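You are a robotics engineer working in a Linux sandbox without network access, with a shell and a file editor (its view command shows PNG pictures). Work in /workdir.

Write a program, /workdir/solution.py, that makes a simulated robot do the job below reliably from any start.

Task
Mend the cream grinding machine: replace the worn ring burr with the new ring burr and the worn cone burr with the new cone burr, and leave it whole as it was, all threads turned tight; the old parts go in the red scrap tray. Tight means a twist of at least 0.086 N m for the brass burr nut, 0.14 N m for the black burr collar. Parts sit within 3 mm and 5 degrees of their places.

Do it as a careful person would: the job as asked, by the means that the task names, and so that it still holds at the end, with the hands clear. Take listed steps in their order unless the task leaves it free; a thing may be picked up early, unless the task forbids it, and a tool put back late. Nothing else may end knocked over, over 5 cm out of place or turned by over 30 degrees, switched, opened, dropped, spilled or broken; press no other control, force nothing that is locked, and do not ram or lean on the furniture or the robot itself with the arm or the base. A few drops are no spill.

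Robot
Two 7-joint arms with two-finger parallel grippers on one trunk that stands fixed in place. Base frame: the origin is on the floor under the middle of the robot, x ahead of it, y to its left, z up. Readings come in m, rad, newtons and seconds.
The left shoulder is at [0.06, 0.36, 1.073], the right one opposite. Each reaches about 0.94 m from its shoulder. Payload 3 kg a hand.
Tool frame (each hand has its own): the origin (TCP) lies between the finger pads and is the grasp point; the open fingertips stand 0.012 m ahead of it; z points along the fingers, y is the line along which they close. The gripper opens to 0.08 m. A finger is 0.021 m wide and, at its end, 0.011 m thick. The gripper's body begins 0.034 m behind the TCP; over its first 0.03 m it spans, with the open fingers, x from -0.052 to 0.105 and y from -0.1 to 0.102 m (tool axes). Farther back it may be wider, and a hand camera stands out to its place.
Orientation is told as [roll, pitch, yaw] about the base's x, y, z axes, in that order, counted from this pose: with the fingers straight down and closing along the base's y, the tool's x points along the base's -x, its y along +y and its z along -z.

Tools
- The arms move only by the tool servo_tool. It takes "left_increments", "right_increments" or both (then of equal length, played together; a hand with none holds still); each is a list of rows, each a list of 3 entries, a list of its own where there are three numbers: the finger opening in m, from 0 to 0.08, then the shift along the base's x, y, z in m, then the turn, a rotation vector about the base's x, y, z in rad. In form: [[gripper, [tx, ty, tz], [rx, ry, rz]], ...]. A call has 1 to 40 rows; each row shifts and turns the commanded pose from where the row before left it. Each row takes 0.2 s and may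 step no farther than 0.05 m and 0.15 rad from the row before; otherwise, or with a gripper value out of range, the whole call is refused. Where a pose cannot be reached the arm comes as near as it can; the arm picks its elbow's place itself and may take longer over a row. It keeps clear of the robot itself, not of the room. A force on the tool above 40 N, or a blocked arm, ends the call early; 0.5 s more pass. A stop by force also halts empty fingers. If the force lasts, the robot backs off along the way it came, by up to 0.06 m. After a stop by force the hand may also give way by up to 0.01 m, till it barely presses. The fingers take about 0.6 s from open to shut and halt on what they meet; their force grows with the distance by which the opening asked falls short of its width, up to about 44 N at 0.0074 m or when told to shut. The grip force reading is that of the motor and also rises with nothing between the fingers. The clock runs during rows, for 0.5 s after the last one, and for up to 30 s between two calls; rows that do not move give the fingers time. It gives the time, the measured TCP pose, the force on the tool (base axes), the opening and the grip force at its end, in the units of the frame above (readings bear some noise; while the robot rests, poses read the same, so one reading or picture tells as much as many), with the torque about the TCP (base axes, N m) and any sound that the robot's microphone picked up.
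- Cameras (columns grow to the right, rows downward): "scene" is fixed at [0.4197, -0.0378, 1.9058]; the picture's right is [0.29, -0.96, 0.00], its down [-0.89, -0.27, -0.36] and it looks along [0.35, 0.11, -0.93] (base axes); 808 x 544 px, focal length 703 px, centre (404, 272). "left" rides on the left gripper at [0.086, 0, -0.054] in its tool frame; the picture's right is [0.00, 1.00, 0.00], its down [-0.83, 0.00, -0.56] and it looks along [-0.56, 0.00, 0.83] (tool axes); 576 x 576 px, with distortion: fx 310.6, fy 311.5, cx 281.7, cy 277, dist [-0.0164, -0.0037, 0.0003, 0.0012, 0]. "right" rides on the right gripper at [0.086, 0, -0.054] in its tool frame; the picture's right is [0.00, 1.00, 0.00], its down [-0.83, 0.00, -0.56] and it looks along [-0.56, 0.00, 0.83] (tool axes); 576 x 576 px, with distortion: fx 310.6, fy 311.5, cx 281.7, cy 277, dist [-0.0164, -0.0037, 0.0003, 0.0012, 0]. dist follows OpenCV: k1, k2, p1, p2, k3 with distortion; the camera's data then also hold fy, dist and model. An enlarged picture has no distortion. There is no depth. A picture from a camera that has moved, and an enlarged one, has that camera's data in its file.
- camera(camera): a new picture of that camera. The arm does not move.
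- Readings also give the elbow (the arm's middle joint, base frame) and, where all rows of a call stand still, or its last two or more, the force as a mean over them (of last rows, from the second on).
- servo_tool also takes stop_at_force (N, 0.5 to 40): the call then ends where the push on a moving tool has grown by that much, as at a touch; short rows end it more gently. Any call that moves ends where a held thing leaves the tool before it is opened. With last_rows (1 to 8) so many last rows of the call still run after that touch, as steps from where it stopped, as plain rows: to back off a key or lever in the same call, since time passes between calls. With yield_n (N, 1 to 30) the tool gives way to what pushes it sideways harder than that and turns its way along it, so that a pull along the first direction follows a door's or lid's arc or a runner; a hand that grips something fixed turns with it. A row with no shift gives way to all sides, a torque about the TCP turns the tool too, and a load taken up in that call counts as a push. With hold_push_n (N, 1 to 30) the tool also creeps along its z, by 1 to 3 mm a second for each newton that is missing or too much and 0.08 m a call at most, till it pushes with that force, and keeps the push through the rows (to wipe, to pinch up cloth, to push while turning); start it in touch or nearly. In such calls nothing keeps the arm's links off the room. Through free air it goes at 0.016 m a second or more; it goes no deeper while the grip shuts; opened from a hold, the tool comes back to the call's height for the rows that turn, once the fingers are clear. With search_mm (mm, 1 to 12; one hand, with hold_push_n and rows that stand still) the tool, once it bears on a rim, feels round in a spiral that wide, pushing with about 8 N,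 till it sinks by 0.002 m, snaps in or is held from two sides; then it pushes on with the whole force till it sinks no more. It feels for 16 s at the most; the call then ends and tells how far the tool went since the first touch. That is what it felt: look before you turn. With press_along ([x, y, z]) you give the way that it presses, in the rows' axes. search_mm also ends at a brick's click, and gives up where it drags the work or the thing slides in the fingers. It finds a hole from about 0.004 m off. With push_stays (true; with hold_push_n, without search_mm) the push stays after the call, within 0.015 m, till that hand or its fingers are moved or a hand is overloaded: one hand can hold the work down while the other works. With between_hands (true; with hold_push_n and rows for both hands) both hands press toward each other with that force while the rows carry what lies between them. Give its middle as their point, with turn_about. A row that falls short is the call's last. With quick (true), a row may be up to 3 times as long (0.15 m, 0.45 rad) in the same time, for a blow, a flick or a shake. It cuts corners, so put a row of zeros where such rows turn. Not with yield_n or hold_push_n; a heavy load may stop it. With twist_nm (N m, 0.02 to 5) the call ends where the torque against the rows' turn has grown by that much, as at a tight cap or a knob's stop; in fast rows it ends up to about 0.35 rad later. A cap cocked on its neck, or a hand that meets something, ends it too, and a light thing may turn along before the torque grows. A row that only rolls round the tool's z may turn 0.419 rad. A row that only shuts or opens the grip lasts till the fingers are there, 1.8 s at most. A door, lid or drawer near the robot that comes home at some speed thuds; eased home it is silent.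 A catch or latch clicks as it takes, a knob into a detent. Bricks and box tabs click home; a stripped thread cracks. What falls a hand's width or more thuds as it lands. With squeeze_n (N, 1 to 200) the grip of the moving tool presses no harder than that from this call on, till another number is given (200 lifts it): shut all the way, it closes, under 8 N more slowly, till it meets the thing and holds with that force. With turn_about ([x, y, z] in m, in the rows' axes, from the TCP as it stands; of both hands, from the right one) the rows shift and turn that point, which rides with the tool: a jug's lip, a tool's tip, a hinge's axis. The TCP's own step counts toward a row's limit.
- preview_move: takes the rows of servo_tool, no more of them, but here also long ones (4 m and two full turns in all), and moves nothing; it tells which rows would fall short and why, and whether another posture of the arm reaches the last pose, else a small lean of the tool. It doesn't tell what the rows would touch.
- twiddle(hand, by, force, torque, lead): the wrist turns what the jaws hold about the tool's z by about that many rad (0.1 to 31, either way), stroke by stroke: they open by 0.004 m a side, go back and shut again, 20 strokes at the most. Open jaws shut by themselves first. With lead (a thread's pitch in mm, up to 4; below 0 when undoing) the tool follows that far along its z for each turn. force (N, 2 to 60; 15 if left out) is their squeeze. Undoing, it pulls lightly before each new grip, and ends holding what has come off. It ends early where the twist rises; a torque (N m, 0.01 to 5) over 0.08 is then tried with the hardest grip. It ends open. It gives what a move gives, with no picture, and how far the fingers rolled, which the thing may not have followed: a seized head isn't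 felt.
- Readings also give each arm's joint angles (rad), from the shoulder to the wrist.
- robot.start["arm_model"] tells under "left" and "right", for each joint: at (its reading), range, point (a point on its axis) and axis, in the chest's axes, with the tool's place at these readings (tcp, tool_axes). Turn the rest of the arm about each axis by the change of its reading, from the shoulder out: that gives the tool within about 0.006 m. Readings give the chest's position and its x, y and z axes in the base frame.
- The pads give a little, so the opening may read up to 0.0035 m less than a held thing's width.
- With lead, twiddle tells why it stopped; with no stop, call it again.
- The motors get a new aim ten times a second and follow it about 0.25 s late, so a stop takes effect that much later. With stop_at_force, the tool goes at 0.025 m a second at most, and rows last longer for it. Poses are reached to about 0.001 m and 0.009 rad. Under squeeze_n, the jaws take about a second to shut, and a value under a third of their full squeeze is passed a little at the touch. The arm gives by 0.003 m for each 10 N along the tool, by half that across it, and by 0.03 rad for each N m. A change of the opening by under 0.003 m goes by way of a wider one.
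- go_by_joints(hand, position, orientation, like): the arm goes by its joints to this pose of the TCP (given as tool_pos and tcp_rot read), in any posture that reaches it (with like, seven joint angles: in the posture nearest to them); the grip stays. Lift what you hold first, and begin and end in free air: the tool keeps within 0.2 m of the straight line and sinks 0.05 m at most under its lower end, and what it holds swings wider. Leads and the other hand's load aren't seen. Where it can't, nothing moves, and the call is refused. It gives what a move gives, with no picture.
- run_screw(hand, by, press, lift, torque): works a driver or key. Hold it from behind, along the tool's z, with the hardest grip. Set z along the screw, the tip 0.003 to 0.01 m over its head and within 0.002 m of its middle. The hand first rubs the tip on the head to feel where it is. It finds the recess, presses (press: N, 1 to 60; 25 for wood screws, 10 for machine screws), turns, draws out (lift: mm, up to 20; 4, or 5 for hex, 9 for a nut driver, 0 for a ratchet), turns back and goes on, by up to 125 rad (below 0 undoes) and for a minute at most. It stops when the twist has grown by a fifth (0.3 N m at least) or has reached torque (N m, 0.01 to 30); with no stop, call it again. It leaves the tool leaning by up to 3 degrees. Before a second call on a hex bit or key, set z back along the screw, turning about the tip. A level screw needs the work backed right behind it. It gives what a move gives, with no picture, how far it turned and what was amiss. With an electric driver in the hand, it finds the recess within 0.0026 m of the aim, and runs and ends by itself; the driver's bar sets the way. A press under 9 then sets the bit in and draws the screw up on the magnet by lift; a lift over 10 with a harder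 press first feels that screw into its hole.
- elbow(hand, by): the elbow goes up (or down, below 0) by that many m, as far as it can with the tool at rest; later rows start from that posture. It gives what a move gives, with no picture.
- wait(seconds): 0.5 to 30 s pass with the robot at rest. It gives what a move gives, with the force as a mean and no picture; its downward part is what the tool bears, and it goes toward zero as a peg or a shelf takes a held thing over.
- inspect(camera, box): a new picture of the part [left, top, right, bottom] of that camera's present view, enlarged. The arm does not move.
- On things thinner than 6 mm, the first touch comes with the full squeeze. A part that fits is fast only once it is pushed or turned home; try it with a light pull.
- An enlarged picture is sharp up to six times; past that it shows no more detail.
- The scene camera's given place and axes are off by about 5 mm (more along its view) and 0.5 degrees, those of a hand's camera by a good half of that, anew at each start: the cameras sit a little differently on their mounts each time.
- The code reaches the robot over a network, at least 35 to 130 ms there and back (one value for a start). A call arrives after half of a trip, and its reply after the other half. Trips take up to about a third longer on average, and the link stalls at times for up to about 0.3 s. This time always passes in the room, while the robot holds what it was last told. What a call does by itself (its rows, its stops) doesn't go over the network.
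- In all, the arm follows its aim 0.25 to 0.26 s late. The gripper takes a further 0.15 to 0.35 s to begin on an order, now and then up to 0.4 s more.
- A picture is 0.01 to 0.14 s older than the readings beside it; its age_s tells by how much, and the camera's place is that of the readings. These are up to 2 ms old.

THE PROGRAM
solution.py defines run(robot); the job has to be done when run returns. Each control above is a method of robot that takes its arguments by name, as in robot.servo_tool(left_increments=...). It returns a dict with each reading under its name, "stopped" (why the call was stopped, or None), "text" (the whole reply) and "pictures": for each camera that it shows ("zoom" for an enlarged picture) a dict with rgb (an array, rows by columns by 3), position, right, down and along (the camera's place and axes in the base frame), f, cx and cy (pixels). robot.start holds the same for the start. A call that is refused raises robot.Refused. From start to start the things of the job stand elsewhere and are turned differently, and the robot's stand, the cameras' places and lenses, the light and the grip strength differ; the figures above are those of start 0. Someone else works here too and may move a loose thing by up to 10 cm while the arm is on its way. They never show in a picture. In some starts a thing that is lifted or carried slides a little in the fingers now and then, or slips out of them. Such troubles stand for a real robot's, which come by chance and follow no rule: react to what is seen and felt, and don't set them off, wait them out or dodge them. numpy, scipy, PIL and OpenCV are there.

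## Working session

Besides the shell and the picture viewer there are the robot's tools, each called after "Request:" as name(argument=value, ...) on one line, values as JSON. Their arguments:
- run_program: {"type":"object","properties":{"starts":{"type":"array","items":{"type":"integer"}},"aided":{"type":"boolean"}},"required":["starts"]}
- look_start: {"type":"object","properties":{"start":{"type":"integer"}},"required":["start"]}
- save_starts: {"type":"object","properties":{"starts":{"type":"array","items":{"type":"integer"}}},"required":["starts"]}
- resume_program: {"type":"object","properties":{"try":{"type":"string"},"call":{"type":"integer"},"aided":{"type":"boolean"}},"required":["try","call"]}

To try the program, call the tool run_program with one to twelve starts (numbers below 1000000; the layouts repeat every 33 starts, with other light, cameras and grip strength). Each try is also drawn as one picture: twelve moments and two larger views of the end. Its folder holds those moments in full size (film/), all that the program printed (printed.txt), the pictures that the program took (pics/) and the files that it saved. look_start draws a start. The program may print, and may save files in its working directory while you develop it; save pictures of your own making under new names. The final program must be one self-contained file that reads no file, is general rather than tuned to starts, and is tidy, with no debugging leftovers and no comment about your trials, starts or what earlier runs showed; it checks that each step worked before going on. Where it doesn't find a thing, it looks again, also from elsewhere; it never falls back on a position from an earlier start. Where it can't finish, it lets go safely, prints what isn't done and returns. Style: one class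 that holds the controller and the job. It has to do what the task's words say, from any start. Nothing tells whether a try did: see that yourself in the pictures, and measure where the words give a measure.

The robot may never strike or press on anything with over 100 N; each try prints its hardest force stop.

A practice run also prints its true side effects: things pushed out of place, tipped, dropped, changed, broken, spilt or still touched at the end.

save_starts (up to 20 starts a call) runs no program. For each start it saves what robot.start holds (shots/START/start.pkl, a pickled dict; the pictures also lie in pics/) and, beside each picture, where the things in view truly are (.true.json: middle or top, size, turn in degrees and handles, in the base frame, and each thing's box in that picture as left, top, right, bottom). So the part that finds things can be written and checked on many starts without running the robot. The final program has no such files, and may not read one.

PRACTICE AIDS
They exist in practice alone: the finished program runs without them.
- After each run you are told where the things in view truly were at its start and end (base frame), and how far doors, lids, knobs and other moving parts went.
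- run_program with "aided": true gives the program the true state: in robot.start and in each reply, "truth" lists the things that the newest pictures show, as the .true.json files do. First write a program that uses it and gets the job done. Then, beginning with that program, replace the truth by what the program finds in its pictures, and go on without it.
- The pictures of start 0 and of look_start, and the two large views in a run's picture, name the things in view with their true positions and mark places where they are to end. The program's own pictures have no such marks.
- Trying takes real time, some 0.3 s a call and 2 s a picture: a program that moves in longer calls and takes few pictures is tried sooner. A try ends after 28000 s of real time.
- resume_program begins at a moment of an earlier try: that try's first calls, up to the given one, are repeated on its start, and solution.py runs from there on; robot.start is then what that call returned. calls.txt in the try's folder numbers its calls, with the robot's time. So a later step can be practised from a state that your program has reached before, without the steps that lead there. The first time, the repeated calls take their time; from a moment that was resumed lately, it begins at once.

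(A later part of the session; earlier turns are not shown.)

```bash
cd /workdir; for r in 8 11 14 13 3 7 9; do echo == $r; grep -E "close_on>grip|BEGIN set_down|set_down>feel|STATE|SAY|out of reach|leant|blocked" runs/022_start$r/log.txt | grep -B3 "STATE" | grep -v "^--" | sed -E 's/^ +//; s/[a-z_>]*close_on>grip>set_fingers/grip/; s/[a-z_>]*set_down>feel/down/; s/ e\[[^]]*\]//; s/ F\[[^]]*\] T[^ ]* E\[[^]]*\]//; s/\{.*//; s/, /,/g' | grep -v BEGIN | cut -c1-120 | paste - - - | sed -E 's/SAY STATE//; s/array//g; s/ +/ /g' | cut -c1-270; done
```

```text
== 8
#75 128.9 grip l n1 p[0.6661,0.2099,0.7708] r[0.007,0.698,-0.281] w0.0454 g26.1 	#81 140.2 down l n18 p[0.7177,0.1708,0.7839] r[0.002,-0.452,-0.813] w0.0454 g26.5 	 new ring (([0.7197,0.164 ,0.7755]),([-0.7015, 0.7125,-0.0186]))
#105 179.1 grip l n1 p[0.7105,0.173,0.7815] r[-0.004,-0.201,-0.791] w0.0454 g27.2 	#111 188.4 down l n18 p[0.7196,0.1678,0.7833] r[0.002,-0.447,-0.817] w0.0454 g26.8 	 new ring (([0.741 ,0.1601,0.7752]),([-0.6921, 0.7215,-0.0213]))
#134 226.2 grip l n1 p[0.7351,0.1659,0.7818] r[-0.007,-0.302,-0.806] w0.0453 g26.3 	#140 235.5 down l n18 p[0.7227,0.1638,0.784] r[0.0,-0.45,-0.815] w0.0453 g26.6 	 new ring (([0.7306,0.1535,0.7754]),([-0.6908, 0.7228,-0.0199]))
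#164 274.6 grip l n1 p[0.7242,0.1599,0.7814] r[0.002,-0.401,-0.81] w0.0455 g26.6 	#170 283.8 down l n19 p[0.7235,0.165,0.7819] r[0.002,-0.452,-0.81] w0.0455 g26.7 	 new ring (([0.7291,0.1566,0.7752]),([-0.6918, 0.7219,-0.0196]))
#193 321.6 grip l n1 p[0.7233,0.1624,0.7805] r[0.0,-0.395,-0.803] w0.0454 g26.7 	#199 330.5 down l n18 p[0.7228,0.1644,0.7813] r[-0.004,-0.449,-0.806] w0.0454 g26.7 	 new ring (([0.7278,0.1557,0.7755]),([-0.6882, 0.7253,-0.0195]))
#220 365.1 grip l n1 p[0.714,0.1695,0.7798] r[0.0,-0.401,-0.808] w0.045 g26.7 	#226 378.6 down l n18 p[0.7227,0.1681,0.778] r[0.01,0.899,0.894] w0.045 g26.7 	 new ring (([0.7238,0.1693,0.7522]),([0.,0.,1.]))
== 11
#209 407.7 grip l n1 p[0.602,0.2122,0.7707] r[-0.005,0.7,1.141] w0.0198 g29.7 	#215 428.1 down l n18 p[0.7991,0.155,0.7727] r[0.0,-0.451,-0.564] w0.0198 g30.1 	 nut (([0.8093,0.1513,0.7613]),([-0.8338, 0.5518, 0.0145]))
#239 460.4 grip l n1 p[0.8043,0.1548,0.7676] r[0.0,0.101,-0.581] w0.0198 g30.1 	#245 481.3 down l n18 p[0.8052,0.1502,0.769] r[0.0,-0.302,-1.056] w0.0198 g30.2 	 nut (([0.8116,0.1381,0.7614]),([-0.4844, 0.8747, 0.0176]))
#273 517.9 grip l n1 p[0.8081,0.1446,0.7668] r[0.002,0.003,-1.066] w0.0199 g30.1 	#279 538.0 down l n18 p[0.8062,0.1493,0.7686] r[0.0,-0.299,-1.054] w0.0199 g30.2 	 nut (([0.8109,0.1386,0.7617]),([-0.4914, 0.8708, 0.014 ]))
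#308 576.1 grip l n1 p[0.8067,0.145,0.7685] r[0.0,0.0,-1.051] w0.02 g30.2 	#314 596.0 down l n18 p[0.8069,0.1484,0.7695] r[0.0,-0.3,-1.054] w0.02 g29.9 	 nut (([0.8146,0.1381,0.762 ]),([-0.5139, 0.8577, 0.0156]))
#340 631.2 grip l n1 p[0.809,0.1474,0.767] r[-0.004,-0.101,-1.031] w0.0201 g29.4 	#346 650.1 down l n17 p[0.8052,0.1522,0.7672] r[0.0,-0.298,-1.05] w0.0201 g29.9 	 nut (([0.8091,0.1381,0.7615]),([-0.4884, 0.8724, 0.0172]))
#372 684.7 grip l n1 p[0.8044,0.1471,0.7677] r[0.004,-0.297,-1.056] w0.0201 g29.8 	#378 721.4 down l n18 p[0.8064,0.1531,0.7681] r[-0.005,0.747,1.625] w0.0201 g29.7 	 nut (([0.8054,0.1552,0.7522]),([0.,0.,1.]))
== 14
#78 130.9 grip l n1 p[0.6346,0.1781,0.7726] r[-0.003,0.698,0.37] w0.028 g29.7 	#84 146.9 down l n15 p[0.6663,0.1565,0.7854] r[0.0,-0.447,-0.368] w0.0192 g30.5 	 new cone (([0.672 ,0.1545,0.7682]),([-0.8807, 0.3722,-0.293 ]))
#111 192.4 grip l n1 p[0.6657,0.1562,0.773] r[0.0,0.401,2.742] w0.0303 g30.0 	#117 216.4 down l n17 p[0.6732,0.1525,0.7774] r[0.0,0.9,0.606] w0.0303 g30.6 	 new cone (([0.6589,0.1423,0.7691]),([ 0.7968, 0.5355,-0.2798]))
#139 261.3 grip l n1 p[0.6693,0.1492,0.7718] r[-0.001,0.698,0.595] w0.0304 g30.1 	#145 270.1 down l n17 p[0.6762,0.155,0.7726] r[-0.001,0.899,0.599] w0.0304 g29.9 	 new cone (([0.663 ,0.1449,0.7694]),([ 0.7938, 0.5404,-0.2792]))
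#169 316.4 grip l n1 p[0.6722,0.1511,0.7726] r[0.002,0.604,0.6] w0.0304 g30.4 	#175 325.8 down l n17 p[0.6762,0.1559,0.7741] r[-0.004,0.899,0.598] w0.0304 g29.9 	 new cone (([0.6616,0.146 ,0.7687]),([ 0.7914, 0.5432,-0.2803]))
#197 370.4 grip l n1 p[0.6713,0.1533,0.7715] r[0.0,0.6,0.599] w0.0306 g29.9 	#203 384.9 down l n17 p[0.678,0.1556,0.7729] r[-0.005,0.897,0.598] w0.0306 g30.5 	 new cone (([0.6635,0.1452,0.7694]),([ 0.7925, 0.5423,-0.2791]))
#226 432.4 grip l n1 p[0.6827,0.1584,0.7696] r[-0.001,0.799,0.607] w0.0195 g29.7 	#232 445.5 down l n16 p[0.6871,0.1519,0.7889] r[0.002,-0.45,-0.606] w0.0188 g30.0 	 new cone (([0.679 ,0.1577,0.7523]),([0.,0.,1.]))
== 13
#110 202.7 grip r n1 p[0.6785,-0.3418,0.7747] r[-0.004,0.799,-0.406] w0.0594 g26.9 	#116 214.2 down r n17 p[0.6772,-0.3386,0.7919] r[0.0,-0.448,0.321] w0.0594 g26.8 	 collar (([ 0.6884,-0.3386, 0.781 ]),([-0.9497,-0.313 , 0. ]))
#139 248.3 grip r n1 p[0.6694,-0.3461,0.7867] r[0.0,0.0,-2.826] w0.0592 g26.9 	#145 265.1 down r n18 p[0.6754,-0.3416,0.7875] r[0.005,0.901,-1.38] w0.0592 g26.7 	 collar (([ 0.678 ,-0.3542, 0.789 ]),([-0.,-0.,-1.]))
#174 333.6 grip r n1 p[0.679,-0.3577,0.7752] r[-0.002,0.801,-1.161] w0.0594 g27.6 	#180 345.3 down r n17 p[0.6625,-0.3432,0.7926] r[-0.004,-0.45,0.079] w0.0594 g27.6 	 collar (([ 0.6419,-0.3476, 0.7788]),([0.9945,0.1041,0.006 ]))
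#196 378.4 pick>approach>go r n11 p[0.661,-0.3414,0.8441] r[0.0,-0.184,-3.028] w0.0801 g0.1 the right forearm leant on 	 collar (([ 0.6385,-0.3469, 0.7811]),([ 0.9964, 0.0853,-0.0005]))	#216 410.4 grip r n1 p[0.6573,-0.3459,0.7872] r[-0.002,-0.199,-3.052] w0.059 g24.5 
#222 427.0 down r n18 p[0.6763,-0.3481,0.7835] r[-0.002,0.902,-1.381] w0.059 g24.6 	 collar (([ 0.681 ,-0.352 , 0.7512]),([0.,0.,1.]))	
== 3
#219 393.9 grip r n1 p[0.7702,-0.3537,0.7678] r[0.003,-0.197,0.536] w0.0198 g26.9 	#225 412.6 down r n18 p[0.646,0.2713,0.7697] r[-0.009,0.901,-2.995] w0.0198 g27.5 	 nut (([0.64 ,0.2704,0.7622]),([0.9858,0.1653,0.028 ]))
#252 513.3 grip l n1 p[0.6482,0.2719,0.7681] r[0.003,-0.297,-2.966] w0.0199 g26.7 	#258 550.1 down l n17 p[0.8086,0.1898,0.7679] r[-0.002,0.751,1.423] w0.0199 g26.5 	 nut (([0.8079,0.1899,0.7645]),([ 0.0106, 0.236 ,-0.9717]))
 nut (([0.8103,0.1901,0.7518]),([-0.1132, 0.0215, 0.9933]))		
== 7
#74 129.7 grip r n1 p[0.6462,-0.1585,0.8038] r[0.005,-0.597,0.37] w0.0574 g22.0 	SAY the hopper slipped out of the right hand	 hopper (([ 0.6029,-0.1505, 0.7808]),([ 0.9406,-0.3396,-0.0037]))
#105 194.3 grip r n1 p[0.6177,-0.1557,0.7846] r[0.007,0.803,2.8] w0.057 g22.2 	#111 209.2 down r n18 p[0.6532,-0.1572,0.8139] r[0.003,-0.45,0.379] w0.057 g22.2 	 hopper (([ 0.6392,-0.1622, 0.8215]),([-0.,-0.,-1.]))
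#135 255.1 grip r n1 p[0.6371,-0.1638,0.8033] r[-0.002,-0.601,0.372] w0.0571 g21.8 	#141 268.1 down r n18 p[0.6549,-0.1648,0.7868] r[0.004,0.901,-0.34] w0.0571 g21.7 	 hopper (([ 0.6744,-0.1712, 0.781 ]),([-0.9401, 0.3408, 0.0008]))
#170 316.0 grip r n1 p[0.6246,-0.1527,0.7856] r[0.002,-0.503,-0.347] w0.0571 g22.3 	#176 328.5 down r n18 p[0.6517,-0.1606,0.8098] r[0.0,0.895,-0.354] w0.0571 g22.4 	 hopper (([ 0.6558,-0.1615, 0.7516]),([0.,0.,1.]))
== 9
#74 124.1 grip r n1 p[0.6945,-0.2082,0.803] r[0.002,-0.6,0.28] w0.0568 g25.5 	#80 137.7 down r n17 p[0.6853,-0.2207,0.786] r[-0.005,0.895,-1.665] w0.0568 g25.9 	 hopper (([ 0.6859,-0.172 , 0.7836]),([-0.063 ,-0.9979,-0.0166]))
#102 178.7 grip r n1 p[0.6841,-0.2015,0.7904] r[-0.002,0.398,1.506] w0.0567 g28.5 	#108 192.3 down r n18 p[0.6992,-0.2075,0.8009] r[0.003,-0.452,0.272] w0.0567 g28.4 	 hopper (([ 0.6875,-0.1996, 0.8176]),([-0.097 ,-0.2407,-0.9657]))
#160 308.1 grip r n1 p[0.687,-0.2007,0.8003] r[-0.002,-0.604,1.22] w0.057 g25.5 	#166 324.2 down r n18 p[0.6857,-0.2268,0.789] r[0.0,0.895,-1.662] w0.057 g25.7 	 hopper (([ 0.6442,-0.2648, 0.8129]),([ 0.3273, 0.1158,-0.9378]))
 hopper (([ 0.6439,-0.2675, 0.8143]),([ 0.3344, 0.1554,-0.9295]))	#195 387.4 look_over>go>go r n11 p[0.4498,-0.3879,1.0701] r[-0.014,0.094,0.045] w0.08 g0.0 the right forearm leant on s	#212 422.8 grip r n1 p[0.6545,-0.2628,0.7963] r[0.002,0.799,0.435] w0.0001 g21.8 
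 hopper (([ 0.6415,-0.2703, 0.8137]),([ 0.3657, 0.196 ,-0.9098]))	SAY STATE hopper (([ 0.6586,-0.2618, 0.787 ]),([ 0.1376, 0.0701,-0.988 ]))	SAY STATE hopper (([ 0.64 ,-0.2699, 0.8102]),([ 0.3883, 0.1966,-0.9003]))
```

```bash
cd /workdir && ls && wc -l src/*.py && cat build.sh && cat ed.py && ls runs | tail -30
```

```text
bf.py
build.sh
c.sh
cal.out
cal.pkl
col.pkl
col.py
col2.py
dbg1.py
e1.py
e10.py
e2.py
e3.py
e4.py
e5.py
e6.py
e7.py
e8.py
e9.py
ed.py
idx.py
jumps.py
lg.sh
mont.py
my.py
o1
o2
off.py
old
pics
plan.out
plantest.py
pr.sh
prof.py
pv.py
runs
shots
solution.py
src
start0
t1.py
t10.py
t11.py
t12.py
t13.py
t14.py
t15.py
t16.py
t2.py
t20.py
t21.py
t3.py
t4.py
t5.py
t6.py
t7.py
t8.py
t9.py
v
v.png
vis.py
x21.py
x22.py
xlib.py
  166 src/00_head.py
  321 src/05_pictures.py
  100 src/10_motion.py
  341 src/20_plan.py
  316 src/30_see.py
  348 src/40_job.py
  108 src/90_dev.py
 1700 total
#!/bin/sh
cd /workdir && cat src/00_head.py src/05_pictures.py src/10_motion.py src/20_plan.py src/30_see.py src/40_job.py src/90_dev.py > solution.py && python3 -c "import solution"
def sub(p, a, b, n=1):
    s=open(p).read(); assert s.count(a)>=1,(p,a); assert n==0 or s.count(a)==n,(p,a,s.count(a)); open(p,'w').write(s.replace(a,b))
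def swap(p, start, end, new):
    s=open(p).read(); a=s.index(start); b=s.index(end,a+1) if end else len(s); open(p,'w').write(s[:a]+new+s[b:])
H,P,M,L,E,J,D=['src/'+f for f in('00_head.py','05_pictures.py','10_motion.py','20_plan.py','30_see.py','40_job.py','90_dev.py')]
017_start138
017_start142
017_start153
017_start159
017_start162
018_start10
019_start120
019_start21
019_start54
019_start87
020_start131
021_start164
021_start168
021_start171
021_start172
021_start173
021_start174
021_start176
021_start178
021_start179
021_start180
021_start186
021_start219
022_start11
022_start13
022_start14
022_start3
022_start7
022_start8
022_start9
```

```bash
cd /workdir && cat src/00_head.py
```

```text
"""Change the ring burr and the cone burr of the grinding machine.

A tool pose is [x, y, z, roll, pitch, yaw] in the base frame, with the yaw not wrapped.
Every part is round, so its place is the middle of its foot and the direction of its axis.
Things are found by laying their known outlines on the edges of a picture.
"""
import itertools

import cv2
import numpy as np
from scipy.spatial.transform import Rotation

HANDS = ("left", "right")
UP = np.array([0.0, 0.0, 1.0])
TOOL_DOWN = np.diag([-1.0, 1.0, -1.0])
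ROW_TIME = 0.2

# The robot, in m and rad.
ARM_LENGTH, WRIST_BACK, WRIST_SIDE = 0.7194, 0.207, 0.088
YAW_RANGE = {"left": (-3.45, 1.9), "right": (-1.9, 3.45)}  # from the line shoulder - hand
LOW_PITCH_RANGE = (-0.45, 0.9)  # how far the hand can lean close to a table
FINGER_TIP, PALM, WALL_OPENING = 0.012, 0.034, 0.02
HAND_BODY = np.array([point for xs, half_y, count, zs in (
    ((-0.025, 0.0, 0.025), 0.102, 11, (-0.034,)),  # the gripper's body
    ((-0.039, 0.039), 0.102, 11, (-0.051,)),
    ((-0.047, 0.047), 0.102, 11, (-0.067,)),
    ((-0.052, 0.052), 0.102, 11, (-0.083, -0.103)),
    ((-0.052,), 0.021, 3, (-0.045, -0.064)),  # its plug
    ((0.07, 0.106), 0.016, 2, (-0.034, -0.06, -0.085)),  # the camera
    ((-0.056, 0.0, 0.056), 0.09, 5, (-0.125, -0.155)),  # the wrist
) for point in itertools.product(xs, np.linspace(-half_y, half_y, count), zs)])
UPRIGHT = [(0.0, 0.0)]  # choices of the tool's roll and pitch
SLIGHT = UPRIGHT + [(0.0, -0.15), (0.0, 0.15), (-0.15, 0.0), (0.15, 0.0)]
PITCHED = [(0.0, pitch / 10) for pitch in range(-5, 6)]
LEANING = [(roll / 10, pitch / 10) for roll in range(-2, 3) for pitch in range(-6, 7)]

# Parts, in m and N m. grip: height of the TCP over the foot; width: between the pads;
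# seat: height of the foot over the machine's foot; clear: the same where it is just free of
# the machine; pitch and turns: its thread; twists: that to tighten it with, and that to check it with.
SHAPES = {
    "hopper": dict(radius=0.029, height=0.070, grip=0.043, width=0.058, seat=0.140, clear=0.157),
    "collar": dict(radius=0.030, height=0.038, grip=0.024, width=0.060, seat=0.114, clear=0.157,
                   bore=0.0245, pitch=0.002, turns=2, twists=(0.22, 0.17)),
    "ring": dict(radius=0.023, height=0.024, grip=0.0235, width=0.046, seat=0.112, clear=0.157,
                 bore=0.016),
    "nut": dict(radius=0.0105, height=0.016, grip=0.0148, width=0.020, seat=0.139, clear=0.150,
                pitch=0.001, turns=6, twists=(0.16, 0.11)),
    "cone": dict(radius=0.016, height=0.024, grip=0.026, width=0.020, seat=0.115, clear=0.150),
}
OLD_BUILD = ("worn cone", "nut", "worn ring", "collar", "hopper")
NEW_BUILD = ("new cone", "nut", "new ring", "collar", "hopper")
BARE_MACHINE = [("seat", 0.112), ("shaft", 0.112)]

# Half sections in mm: radius, height, and how the circle at that corner shows in a picture.
HIDDEN, SHARP, ROUNDED = range(3)
PROFILES = {
    "hopper": ((0, 0, 0), (24.2, 0.5, 1), (24.2, 12, 0), (29, 22, 2), (29, 62.4, 1), (29, 68.5, 1),
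               (27.5, 70, 1), (0, 70, 0)),
    "collar": ((27, 0, 0), (29.8, 0, 1), (29.8, 37, 1), (28.9, 38, 1), (25.5, 38, 1), (24.5, 37, 1),
               (24.5, 26, 0), (19, 26, 1), (19, 22, 1), (27, 22, 0)),
    "ring": ((17, 0, 0), (23, 0.5, 1), (23, 23.5, 1), (16, 24, 0), (12, 10, 0)),
    "nut": ((0, 0, 0), (10.4, 0.6, 1), (10.5, 11.7, 2), (8.95, 15, 1), (0, 16, 0)),
    "cone": ((4.4, 0, 0), (15.5, 0, 1), (15.8, 4.2, 2), (9, 12, 0), (8, 24, 0), (4.4, 24, 1)),
    "seat": ((0, 0, 0), (27, 0, 1), (27, 9, 1), (26, 10, 1), (24.4, 10, 1), (23.3, 9, 1),
             (23.3, 1, 0), (0, 1, 0)),
    "shaft": ((0, 0, 0), (11.9, 2.8, 1), (4, 3, 1), (4, 25, 1), (3, 25, 1), (3, 35, 1), (2, 36, 1),
              (0, 36, 0)),
}
# Brightness, redness and blueness against those of the board: the mean and its spread.
TINTS = {
    "new": ((-0.15, -0.10, 0.20), (0.45, 0.05, 0.07)),
    "worn": ((-1.35, 0.23, -0.01), (0.45, 0.15, 0.1)),
    "nut": ((-0.65, 0.13, -0.56), (0.45, 0.08, 0.16)),
    "collar": ((-1.35, -0.04, 0.08), (0.4, 0.09, 0.14)),
    "hopper": ((-1.0, 0.10, 0.07), (0.35, 0.12, 0.1)),
}
# Boxes of the machine round its shaft (the spout is at -x): x from and to, y from and to, height.
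MACHINE_BOXES = ((-0.054, 0.051, -0.056, 0.051, 0.112), (-0.089, 0.053, -0.053, 0.053, 0.013),
                 (-0.082, -0.05, -0.012, 0.012, 0.104))
BOARD_HALF, BOARD_THICKNESS = (0.155, 0.34), 0.012
TRAY_HALF, TRAY_HEIGHT, TRAY_FLOOR = (0.05, 0.07), 0.026, 0.004


def rotation(pose):
    return Rotation.from_euler("xyz", np.asarray(pose)[..., 3:])


def tool_axes(pose):
    """Matrices whose columns are the tool's x, y and z in the base frame."""
    return rotation(pose).as_matrix() @ TOOL_DOWN


def raised(pose, height):
    pose = np.array(pose, float)
    pose[..., 2] += height
    return pose


def turned(angle):
    """The matrix of a turn about the vertical."""
    return Rotation.from_euler("z", angle).as_matrix()


def standing(axis):
    """The least turn that takes the vertical to this axis, as a matrix."""
    normal = np.cross(UP, axis)
    size = np.linalg.norm(normal)
    normal = normal / size if size > 1e-9 else np.array([1.0, 0.0, 0.0])
    return Rotation.from_rotvec(normal * np.arctan2(size, axis[2])).as_matrix()


def lean_of(axis):
    return np.arctan2(np.hypot(*axis[:2]), axis[2])


def askew(axis):
    """The pitch by which an axis, given in the tool frame, leans when the tool points down."""
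    return np.arctan2(-axis[..., 0], -axis[..., 2])


def lattice(halves, step):
    """Points a step apart that fill a box round the origin."""
    lines = [step * np.arange(-int(half / step), int(half / step) + 1) for half in halves]
    return np.stack(np.meshgrid(*lines, indexing="ij"), -1).reshape(-1, len(lines))


def within(points, middle, yaw, halves):
    """Which of the points lie over a level rectangle."""
    return np.all(np.abs((points - middle) @ turned(yaw))[..., :2] < halves, -1)


def kind_of(name):
    return name.split()[-1]


def shape_of(name):
    return SHAPES[kind_of(name)]


def headroom(name):
    """How high to carry a part over things, as it may slide down in the fingers."""
    return 0.012 + 0.28 * shape_of(name)["height"]


def stack_of(names):
    """Parts at their seats, as pieces for an outline."""
    return [(kind_of(name), shape_of(name)["seat"]) for name in names]


def resting(name, spot, axis):
    """The foot and axis with which a part comes to rest when it is let go over a spot like this."""
    shape = shape_of(name)
    if lean_of(axis) < np.arctan2(shape["radius"], shape["height"] / 2):
        return spot, UP
    if lean_of(-axis) < np.arctan2(shape["radius"], shape["height"] / 2):
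        return raised(spot, shape["height"]), -UP
    axis = axis * (1, 1, 0) / np.hypot(*axis[:2])
    return raised(spot, shape["radius"]) - axis * shape["height"] / 2, axis


def surface(name, foot, axis):
    """Points round the corners of a part."""
    angles = np.linspace(0, 2 * np.pi, 16, endpoint=False)
    points = [np.c_[r * np.cos(angles), r * np.sin(angles), z + 0 * angles]
              for r, z, _ in PROFILES[kind_of(name)]]
    return foot + np.vstack(points) / 1000 @ standing(axis).T
```

```bash
cd /workdir && cat src/05_pictures.py src/10_motion.py
```

```text
# ---------------------------------------------------------------------- outlines in pictures

def prepared(picture, shift=(0, 0, 0), turn=(0, 0, 0)):
    """A picture without distortion, its camera put right by a shift and a turn in its own axes."""
    rgb, f = picture["rgb"], picture["f"]
    centre = np.array([picture["cx"], picture["cy"]])
    if "dist" in picture:
        lens = [np.array([[f, 0, centre[0]], [0, fy, centre[1]], [0, 0, 1]])
                for fy in (picture["fy"], f)]
        rgb = cv2.undistort(rgb, lens[0], np.array(picture["dist"]), None, lens[1])
    axes = np.array([picture["right"], picture["down"], picture["along"]])
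    return dict(rgb=rgb, f=f, centre=centre, edges={}, eye=picture["position"] + shift @ axes,
                axes=Rotation.from_rotvec(turn).as_matrix() @ axes)


def project(view, points):
    """Pixels, as complex numbers, at which the points appear."""
    seen = (points - view["eye"]) @ view["axes"].T
    scale = view["f"] / np.maximum(seen[..., 2], 1e-3)
    return complex(*view["centre"]) + (seen[..., 0] + 1j * seen[..., 1]) * scale


def on_level(view, pixels, height):
    """The points at this height that appear at the pixels."""
    flat = (np.asarray(pixels) - complex(*view["centre"])) / view["f"]
    rays = np.stack([flat.real, flat.imag, np.ones(flat.shape)], -1) @ view["axes"]
    return view["eye"] + rays * ((height - view["eye"][2]) / np.minimum(rays[..., 2:], -1e-3))


def in_picture(view, pixels, margin=2):
    rows, columns = view["rgb"].shape[:2]
    return (pixels.real > margin) & (pixels.real < columns - margin) \
        & (pixels.imag > margin) & (pixels.imag < rows - margin)


def sample(image, pixels):
    pixels = np.atleast_2d(pixels) - (0.5 + 0.5j)
    return cv2.remap(image, pixels.real.astype(np.float32), pixels.imag.astype(np.float32),
                     cv2.INTER_LINEAR)


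def edge_field(view, blur):
    """For each pixel the square of the colour gradient as a complex number: raw, and levelled."""
    if blur not in view["edges"]:
        lab = cv2.cvtColor(view["rgb"].astype(np.float32) / 255, cv2.COLOR_RGB2Lab)
        lab = cv2.GaussianBlur(lab * np.float32([1, 1.4, 1.4]), (0, 0), blur)
        across, down = (cv2.Sobel(lab, -1, k, 1 - k) * (blur / 8) for k in (1, 0))
        raw = np.dstack([(across ** 2 - down ** 2).sum(2), (2 * across * down).sum(2)])
        size = np.hypot(raw[..., 0], raw[..., 1])
        around = cv2.blur(np.sqrt(size), (int(8 * blur) + 1,) * 2) ** 2
        view["edges"][blur] = raw, raw / (size + around + 0.3)[..., None]
    return view["edges"][blur]


def edge_strength(field, pixels, normals):
    """How strongly the picture changes along the normals (unit complex numbers) at the pixels."""
    found = sample(field, pixels)
    return found[..., 0] * (normals ** 2).real + found[..., 1] * (normals ** 2).imag


def outline(pieces, eye, hiding=()):
    """The visible edges of a stack of round pieces, each given as (kind, height of its foot).

    Gives pairs of points a short way apart along the edges, in the frame of the stack."""
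    distance, bearing = np.hypot(*eye[:2]), np.arctan2(eye[1], eye[0])
    step = max(r for kind, _ in pieces for r, _, _ in PROFILES[kind]) / 13000
    marks = []
    for kind, lift in pieces:
        corners = np.array(PROFILES[kind]) * (0.001, 0.001, 1) + (0, lift, 0)
        for k, (r, z, look) in enumerate(corners):
            if look == HIDDEN:
                continue
            angles = np.linspace(0, 2 * np.pi, max(int(2 * np.pi * r / step), 24), endpoint=False)
            before, after = corners[k] - corners[k - 1], corners[(k + 1) % len(corners)] - corners[k]
            if look == ROUNDED:
                facing = [side[1] * (distance * np.cos(angles - bearing) - r) - side[0] * (eye[2] - z)
                          for side in (before, after)]
                angles = angles[facing[0] * facing[1] < 0]
            marks += [[(r, angle, z), (r, angle + 0.01, z)] for angle in angles]
            flare, rise, change = after
            if look + change != HIDDEN and rise > 0.002:
                limb = (r - flare / rise * (z - eye[2])) / distance
                shares = np.arange(step / 2, rise, step) / rise if abs(limb) < 1 else []
                marks += [[(r + s * flare, bearing + side * np.arccos(limb), z + s * rise)
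                           for s in (share, share + 0.01)] for share in shares for side in (-1, 1)]
    r, angle, z = np.moveaxis(np.array(marks), -1, 0)
    marks = np.stack([r * np.cos(angle), r * np.sin(angle), z], -1)
    solid = np.zeros((1100, 200), np.uint8)  # a half section, four pixels to the mm
    for kind, lift in (*pieces, *hiding):
        corners = np.array(PROFILES[kind])[:, :2] + (0, 1000 * lift + 10)
        cv2.fillPoly(solid, [np.round(corners * 4).astype(np.int32)], 1)
    solid = cv2.erode(solid, np.ones((3, 3), np.uint8))
    towards = eye - marks[:, 0]
    towards /= np.linalg.norm(towards, axis=1, keepdims=True)
    way = marks[:, :1] + towards[:, None] * np.arange(0.001, 0.09, 0.001)[:, None]
    rows = np.clip(np.round(way[..., 2] * 4000 + 40).astype(int), 0, 1099)
    columns = np.minimum(np.round(np.hypot(way[..., 0], way[..., 1]) * 4000).astype(int), 199)
    return marks[~solid[rows, columns].any(1)]


def placed_outline(view, pieces, foot, axis, hiding=()):
    turn = standing(axis)
    return foot + outline(pieces, (view["eye"] - foot) @ turn, hiding) @ turn.T


def in_pixels(view, marks):
    """Pixels and unit normals of an outline."""
    pixels = project(view, marks)
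    along = pixels[:, 1] - pixels[:, 0]
    return pixels[:, 0], 1j * along / np.maximum(np.abs(along), 1e-9)


def match(view, marks, shifts, blur):
    """How well the outline, moved by each of the shifts, lies on edges of the picture."""
    _, normals = in_pixels(view, marks)
    field = edge_field(view, blur)[1]
    return np.concatenate([
        edge_strength(field, project(view, marks[:, 0] + shifts[k:k + 4000, None]), normals).mean(1)
        for k in range(0, len(shifts), 4000)])


def nearest_edges(view, marks, reach, blur):
    """For each point of an outline: the edge within reach (px), its normal and how plain it is."""
    pixels, normals = in_pixels(view, marks)
    steps = np.linspace(-reach, reach, 21)
    probes = pixels[:, None] + normals[:, None] * steps
    raw, levelled = (edge_strength(field, probes, normals[:, None]) for field in edge_field(view, blur))
    raw = np.sqrt(np.maximum(raw, 0))
    peak = (raw[:, 1:-1] > raw[:, :-2]) & (raw[:, 1:-1] >= raw[:, 2:])
    plain = np.where(peak & in_picture(view, probes[:, 1:-1]), np.maximum(levelled[:, 1:-1], 0), 0)
    best = np.argmax(plain * (1 - 0.6 * (steps[1:-1] / reach) ** 2), axis=1)
    each = np.arange(len(best))
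    before, at, after = (raw[each, best + k] for k in range(3))
    between = 0.5 * (after - before) / np.maximum(2 * at - before - after, 1e-9)
    offset = steps[best + 1] + np.clip(between, -0.5, 0.5) * (steps[1] - steps[0])
    return pixels + normals * offset, normals, plain[each, best]


def adjust(view, outline_at, guess, spread, reaches):
    """Find the numbers with which outline_at(numbers) lies best on the picture's edges.

    They are expected at zero, give or take spread. Gives them and the share of it that was seen."""
    numbers, spread = np.array(guess, float), np.array(spread)
    marks = outline_at(numbers)
    pixel_size = np.mean((marks[:, 0] - view["eye"]) @ view["axes"][2]) / view["f"]
    for reach in reaches:
        edges, normals, plain = nearest_edges(view, marks, reach, 1.2 if reach < 7 else 2.5)
        for _ in range(3):
            pixels = project(view, marks[:, 0])
            miss = ((edges - pixels) / normals).real
            slopes = np.array([((project(view, outline_at(numbers + change)[:, 0]) - pixels) / normals).real
                               for change in 1e-4 * np.eye(len(spread))]).T / 1e-4
            weights = plain ** 2 / (1 + (miss / (0.3 * reach)) ** 2)
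            weights *= 30 / len(miss) / max(0.00015 / pixel_size, 0.5) ** 2
            numbers += np.linalg.solve((slopes.T * weights) @ slopes + np.diag(spread ** -2.0),
                                       (slopes.T * weights) @ miss - numbers / spread ** 2)
            marks = outline_at(numbers)
    plain = nearest_edges(view, marks, reaches[-1], 1.2)[2]
    return numbers, np.mean(np.clip(plain / 0.4, 0, 1) ** 2)


def coarseness(view, marks):
    """The blur (px) with which to look for an outline, and the step (m) that goes with it."""
    size = np.std(project(view, marks[:, 0]))
    blur = 5.0 if size > 60 else 2.5 if size > 25 else 1.2
    return blur, 1.3 * blur * np.mean((marks[:, 0] - view["eye"]) @ view["axes"][2]) / view["f"]


def locate(view, pieces, foot, axis, spread, hiding=()):
    """Find a stack near this foot and axis; spread tells how near: sideways, in height, in tilt.

    Gives its foot, its axis and the share of its outline that was seen."""
    turn = standing(axis)
    points = outline(pieces, (view["eye"] - foot) @ turn, hiding)
    if len(points) < 10 or np.mean(in_picture(view, project(view, foot + points[:, 0] @ turn.T))) < 0.3:
        return foot, axis, 0.0
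    middle = np.mean(points[:, 0, 2]) * UP
    pivot = foot + turn @ middle

    def leaning(numbers):
        return turn @ Rotation.from_rotvec([*numbers[3:], 0]).as_matrix()

    def placed(numbers, points):
        return pivot + numbers[:3] + (points - middle) @ leaning(numbers).T

    sigmas = np.array(spread)[[0, 0, 1, 2, 2]]
    blur, step = coarseness(view, placed(np.zeros(5), points))
    shifts = lattice(2.5 * sigmas[:3], max(step, (np.prod(5 * sigmas[:3]) / 12000) ** (1 / 3)))
    leans = lattice(2 * sigmas[3:], max(1.2 * step / np.std(points[:, 0], 0).max(), sigmas[3] / 1.01))
    score = np.array([match(view, placed(np.r_[0, 0, 0, lean], points[::2]), shifts, blur)
                      for lean in (leans if sigmas[3] > 0.05 else [(0, 0)])])
    k, j = np.unravel_index(np.argmax(score - 0.004 * np.sum((shifts / sigmas[:3]) ** 2, 1)), score.shape)
    guess = np.r_[shifts[j], leans[k] if sigmas[3] > 0.05 else (0, 0)]
    for reaches in ((2.4, 2.4, 1.6), (1.6, 1.0, 0.6)):
        points = outline(pieces, middle + (view["eye"] - pivot - guess[:3]) @ leaning(guess), hiding)
        guess, seen = adjust(view, lambda numbers: placed(numbers, points), guess, sigmas,
                             np.maximum(blur * np.array(reaches), 2.0))
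    if abs(np.mean(in_pixels(view, placed(guess, points))[1] ** 2)) > 0.62:
        seen = 0.0  # from here the outline is little more than a line, which any edge would fit
    return placed(guess, np.zeros(3)), leaning(guess)[:, 2], seen


def locate_any_way_up(view, kind, middle, spread):
    """Like locate, for a part that may lie in any way about this middle."""
    piece, half = [(kind, 0.0)], SHAPES[kind]["height"] / 2
    blur, step = coarseness(view, placed_outline(view, piece, middle, UP))
    shifts = lattice((2 * spread, 2 * spread, 0.0), max(1.3 * step, spread / 6)) @ view["axes"]
    heights = np.linspace(1, -1, 160)
    bearings = 2.4 * np.arange(160)
    tried = []
    for axis in np.c_[np.sqrt(1 - heights ** 2)[:, None] * np.c_[np.cos(bearings), np.sin(bearings)], heights]:
        foot = middle - half * axis
        score = match(view, placed_outline(view, piece, foot, axis)[::2], shifts, 1.6 * blur)
        tried.append((score.max() + 0.03 * axis[2], foot + shifts[np.argmax(score)], axis))
    tried.sort(key=lambda each: -each[0])
    found = [locate(view, piece, foot, axis, (0.002, 0.003, 0.09)) for _, foot, axis in tried[:12]]
    foot, axis, _ = max(found, key=lambda each: each[2] + 0.03 * each[1][2])
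    return locate(view, piece, foot, axis, (0.002, 0.002, 0.09))


def sweep(view, pieces, middle, halves):
    """The place on a level stretch at which an upright stack fits the picture best."""
    shifts = lattice((0.03, 0.03, 0.0), 0.003)
    best = (-1.0, middle)
    for tile in middle + lattice((*halves, 0.0), 0.06):
        if in_picture(view, project(view, tile + 0.15 * UP), -30):
            score = match(view, placed_outline(view, pieces, tile, UP)[::4], shifts, 1.6)
            best = max(best, (score.max(), tile + shifts[np.argmax(score)]), key=lambda pair: pair[0])
    return best


def rectangle(half_x, half_y, height, shift=0.0):
    """The outline of a level rectangle, without its rounded corners."""
    marks = []
    for side, share in itertools.product((-1, 1), np.linspace(-0.85, 0.85, 24)):
        marks.append([(shift + side * half_x, s * half_y, height) for s in (share, share + 0.01)])
        marks.append([(shift + s * half_x, side * half_y, height) for s in (share, share + 0.01)])
    return np.array(marks)


def fit_flat(views, marks, middle, halves, yaws):
    """The place and yaw at which an outline that stands level fits the pictures best."""
    shifts = lattice((*halves, 0.0), 0.003)
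    for blur in (2.5, 1.2):
        outlines = [middle + marks @ turned(yaw).T for yaw in yaws]
        score = np.array([sum(match(view, each, shifts, blur) for view in views) for each in outlines])
        k, j = np.unravel_index(np.argmax(score), score.shape)
        middle, yaw = middle + shifts[j], yaws[k]
        shifts, yaws = lattice((0.004, 0.004, 0.0), 0.001), yaw + np.linspace(-1, 1, 9) * (yaws[1] - yaws[0])
    return middle, yaw, score.max()


def tint(rgb):
    """Brightness, redness and blueness, as logarithms."""
    red, green, blue = np.moveaxis(np.log(rgb.astype(np.float32) + 8), -1, 0)
    return np.stack([green, red - green, blue - green], -1)


def covered(view, points):
    """A mask of the pixels inside the hull of the points."""
    pixels = project(view, points)
    mask = np.zeros(view["rgb"].shape[:2], np.uint8)
    cv2.fillConvexPoly(mask, cv2.convexHull(np.c_[pixels.real, pixels.imag].astype(np.int32)), 1)
    return mask > 0


def blobs(likeness, radius):
    """Indices and scores of the round patches of this radius (in cells), the best first."""
    means = []
    for size in (int(radius), int(1.8 * radius)):
        disc = cv2.getStructuringElement(cv2.MORPH_ELLIPSE, (2 * size + 1,) * 2).astype(np.float32)
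        means.append(cv2.filter2D(likeness, -1, disc / disc.sum()))
    score = 1.9 * means[0] - 2.0 * means[1]
    peaks = (score == cv2.dilate(score, np.ones((2 * int(radius) + 1,) * 2))) & (score > 0.03)
    return sorted(zip(np.flatnonzero(peaks), score[peaks]), key=lambda pair: -pair[1])


def mount_error(sightings):
    """From several sightings (view, point) of one point: the point, and what is amiss with the
    camera's place and axes."""
    first = sightings[0][1]
    slopes, misses = [np.diag(1 / np.repeat([0.05, 0.003, 0.007], 3))], [np.zeros(9)]
    for view, point in sightings:
        seen = view["axes"] @ (point - view["eye"])
        ray = seen / np.linalg.norm(seen)
        weight = (np.eye(3) - 0.7 * np.outer(ray, ray)) / (0.0006 * np.linalg.norm(seen))
        slopes.append(weight @ np.hstack([view["axes"], -np.eye(3), np.cross(np.eye(3), seen).T]))
        misses.append(weight @ view["axes"] @ (point - first))
    found = np.linalg.lstsq(np.vstack(slopes), np.concatenate(misses), rcond=None)[0]
    return first + found[:3], found[3:6], found[6:]


class BurrChange:
    """Drives the robot through the job."""

    def __init__(self, robot):
        self.robot = robot
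        self.now = dict(robot.start)
        chest = np.array(self.now["chest position"])
        self.shoulder = {h: chest + self.now["arm_model"][h]["point"][0] for h in HANDS}
        self.rest = {h: np.r_[self.shoulder[h] + [0.36, 0.05 * side, 0.03], 0, 0, 0]
                     for h, side in zip(HANDS, (1, -1))}
        self.lens = {camera: prepared(picture) for camera, picture in self.now["pictures"].items()}
        self.mount_error = {camera: (np.zeros(3), np.zeros(3)) for camera in self.lens}
        self.board_tint = {}
        self.aim = {h: self.measured(h) for h in HANDS}
        self.mount = {h: ((self.lens[h]["eye"] - self.aim[h][:3]) @ tool_axes(self.aim[h]),
                          self.lens[h]["axes"] @ tool_axes(self.aim[h])) for h in HANDS}
        self.opening = {h: 0.08 for h in HANDS}
        self.held = {h: None for h in HANDS}
        self.in_hand = {}  # foot and axis of the held part, in the tool frame
        self.machine = self.board = self.tray = None
        self.machine_yaw = self.board_yaw = self.tray_yaw = self.hopper_yaw = 0.0
        self.fitted = list(OLD_BUILD)
        self.perched = {}  # foot of a part that is on the shaft but not home or not tight
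        self.loose = {}  # foot and axis of the parts that lie about
        self.blocked = []  # points at which something unforeseen was felt
        self.failed_poses = {h: [] for h in HANDS}
        self.dead_ends = []  # places at which a part seemed to be, but no hand can get at it
    # ------------------------------------------------------------------ moving

    def azimuth(self, hand, place):
        offset = np.asarray(place)[..., :2] - self.shoulder[hand][:2]
        return np.arctan2(offset[..., 1], offset[..., 0])

    def measured(self, hand):
        """The hand's pose as read, with the yaw unwrapped by the last joint."""
        pose = np.r_[self.now[hand + "_tool_pos"], self.now[hand + "_tcp_rot"]]
        last_joint = self.now[hand + "_joint angles"][6]
        rough = self.azimuth(hand, pose) + (last_joint if hand == "left" else -last_joint)
        pose[5] += 2 * np.pi * np.round((rough - pose[5]) / (2 * np.pi))
        return pose

    def servo(self, hand, poses, **options):
        """Play one row for each pose. Returns why the arm stopped short, or None."""
        for first in range(0, len(poses), 40):
            way = np.array([self.aim[hand], *poses[first:first + 40]])
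            shifts = np.diff(np.round(way[:, :3], 4), axis=0)
            turns = (rotation(way[1:]) * rotation(way[:-1]).inv()).as_rotvec()
            rows = [[self.opening[hand], np.round(s, 4).tolist(), np.round(t, 5).tolist()]
                    for s, t in zip(shifts, turns)]
            reply = self.robot.servo_tool(**{hand + "_increments": rows}, **options)
            self.now.update(reply)
            stop = reply["stopped"] or ("out of reach" if "out of reach" in reply["text"] else None)
            if not stop:
                self.aim[hand] = way[-1]
                continue
            here = self.measured(hand)
            line = way[-1] - way[0]
            if "row's line" in stop and np.any(line[:3]):
                here = way[0] + line * ((here - way[0])[:3] @ line[:3]) / (line[:3] @ line[:3])
            self.aim[hand] = here
            return stop
        return None

    def travel(self, hand, goals, speed=0.2, turn=0.14, settle=1, **options):
        """Go straight from goal to goal, then stand still for some rows."""
        poses, at = [], self.aim[hand]
        for goal in np.atleast_2d(goals):
            change = goal - at
            rows = max(np.linalg.norm(change[:3]) / (speed * ROW_TIME),
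                       np.linalg.norm(change[3:]) / turn)
            rows = int(np.ceil(rows - 1e-6))
            poses += [at + change * (k + 1) / rows for k in range(rows)]
            at = goal
        return self.servo(hand, poses + [at] * settle, **options)

    def feel(self, hand, height, force=3.0, speed=0.012):
        """Go up or down by this height. True if the hand met something on the way."""
        goal = raised(self.aim[hand], height)
        return self.travel(hand, goal, speed, settle=0, stop_at_force=force) is not None

    def home_in(self, hand, goal, tolerance):
        return not self.travel(hand, goal, speed=0.08, settle=2) and self.trim(hand, goal, tolerance)

    def trim(self, hand, goal, tolerance):
        """Steer the measured pose onto the goal against the joints' friction. False if stopped."""
        for gain in (0.8, 0.6, 0.6, 0.5):
            error = goal - self.measured(hand)
            if np.linalg.norm(error[:2]) < tolerance and np.abs(error[2:5]).max() < 0.008 \
                    and abs(error[2]) < 0.001:
                break
            if self.travel(hand, self.aim[hand] + gain * error):
                return False
        return True

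    def set_fingers(self, hand, opening, **options):
        self.opening[hand] = float(np.clip(opening, 0.0, 0.08))
        self.servo(hand, [self.aim[hand]], **options)
        return self.now[hand + "_width"]

    def grip(self, hand, name, squeeze=30):
        """Shut the fingers. True if what they hold is as wide as the part."""
        self.set_fingers(hand, 0.0, squeeze_n=squeeze)
        for _ in range(3):
            if self.now[hand + "_grasp_force"] > 0.6 * min(squeeze, 30):
                break
            self.servo(hand, [self.aim[hand]] * 2)
        return self.holds(hand, name)

    def holds(self, hand, name):
        shape = shape_of(name)
        return shape["width"] - 0.004 < self.now[hand + "_width"] < 2 * shape["radius"] + 0.003

    def release(self, hand):
        if self.held[hand] == "hopper":
            self.hopper_yaw += self.aim[hand][5]
        self.held[hand] = None
        self.set_fingers(hand, self.now[hand + "_width"] + 0.012)

    def force(self, hand):
        """The mean force on the resting tool."""
        self.servo(hand, [self.aim[hand]] * 3)
        return np.array(self.now[hand + "_mean force"])

    def feel_round(self, hand, width):
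        """Press the held part down lightly and feel for the way in."""
        self.servo(hand, [self.aim[hand]] * 2, hold_push_n=8, search_mm=width)
        self.aim[hand] = self.measured(hand)
```

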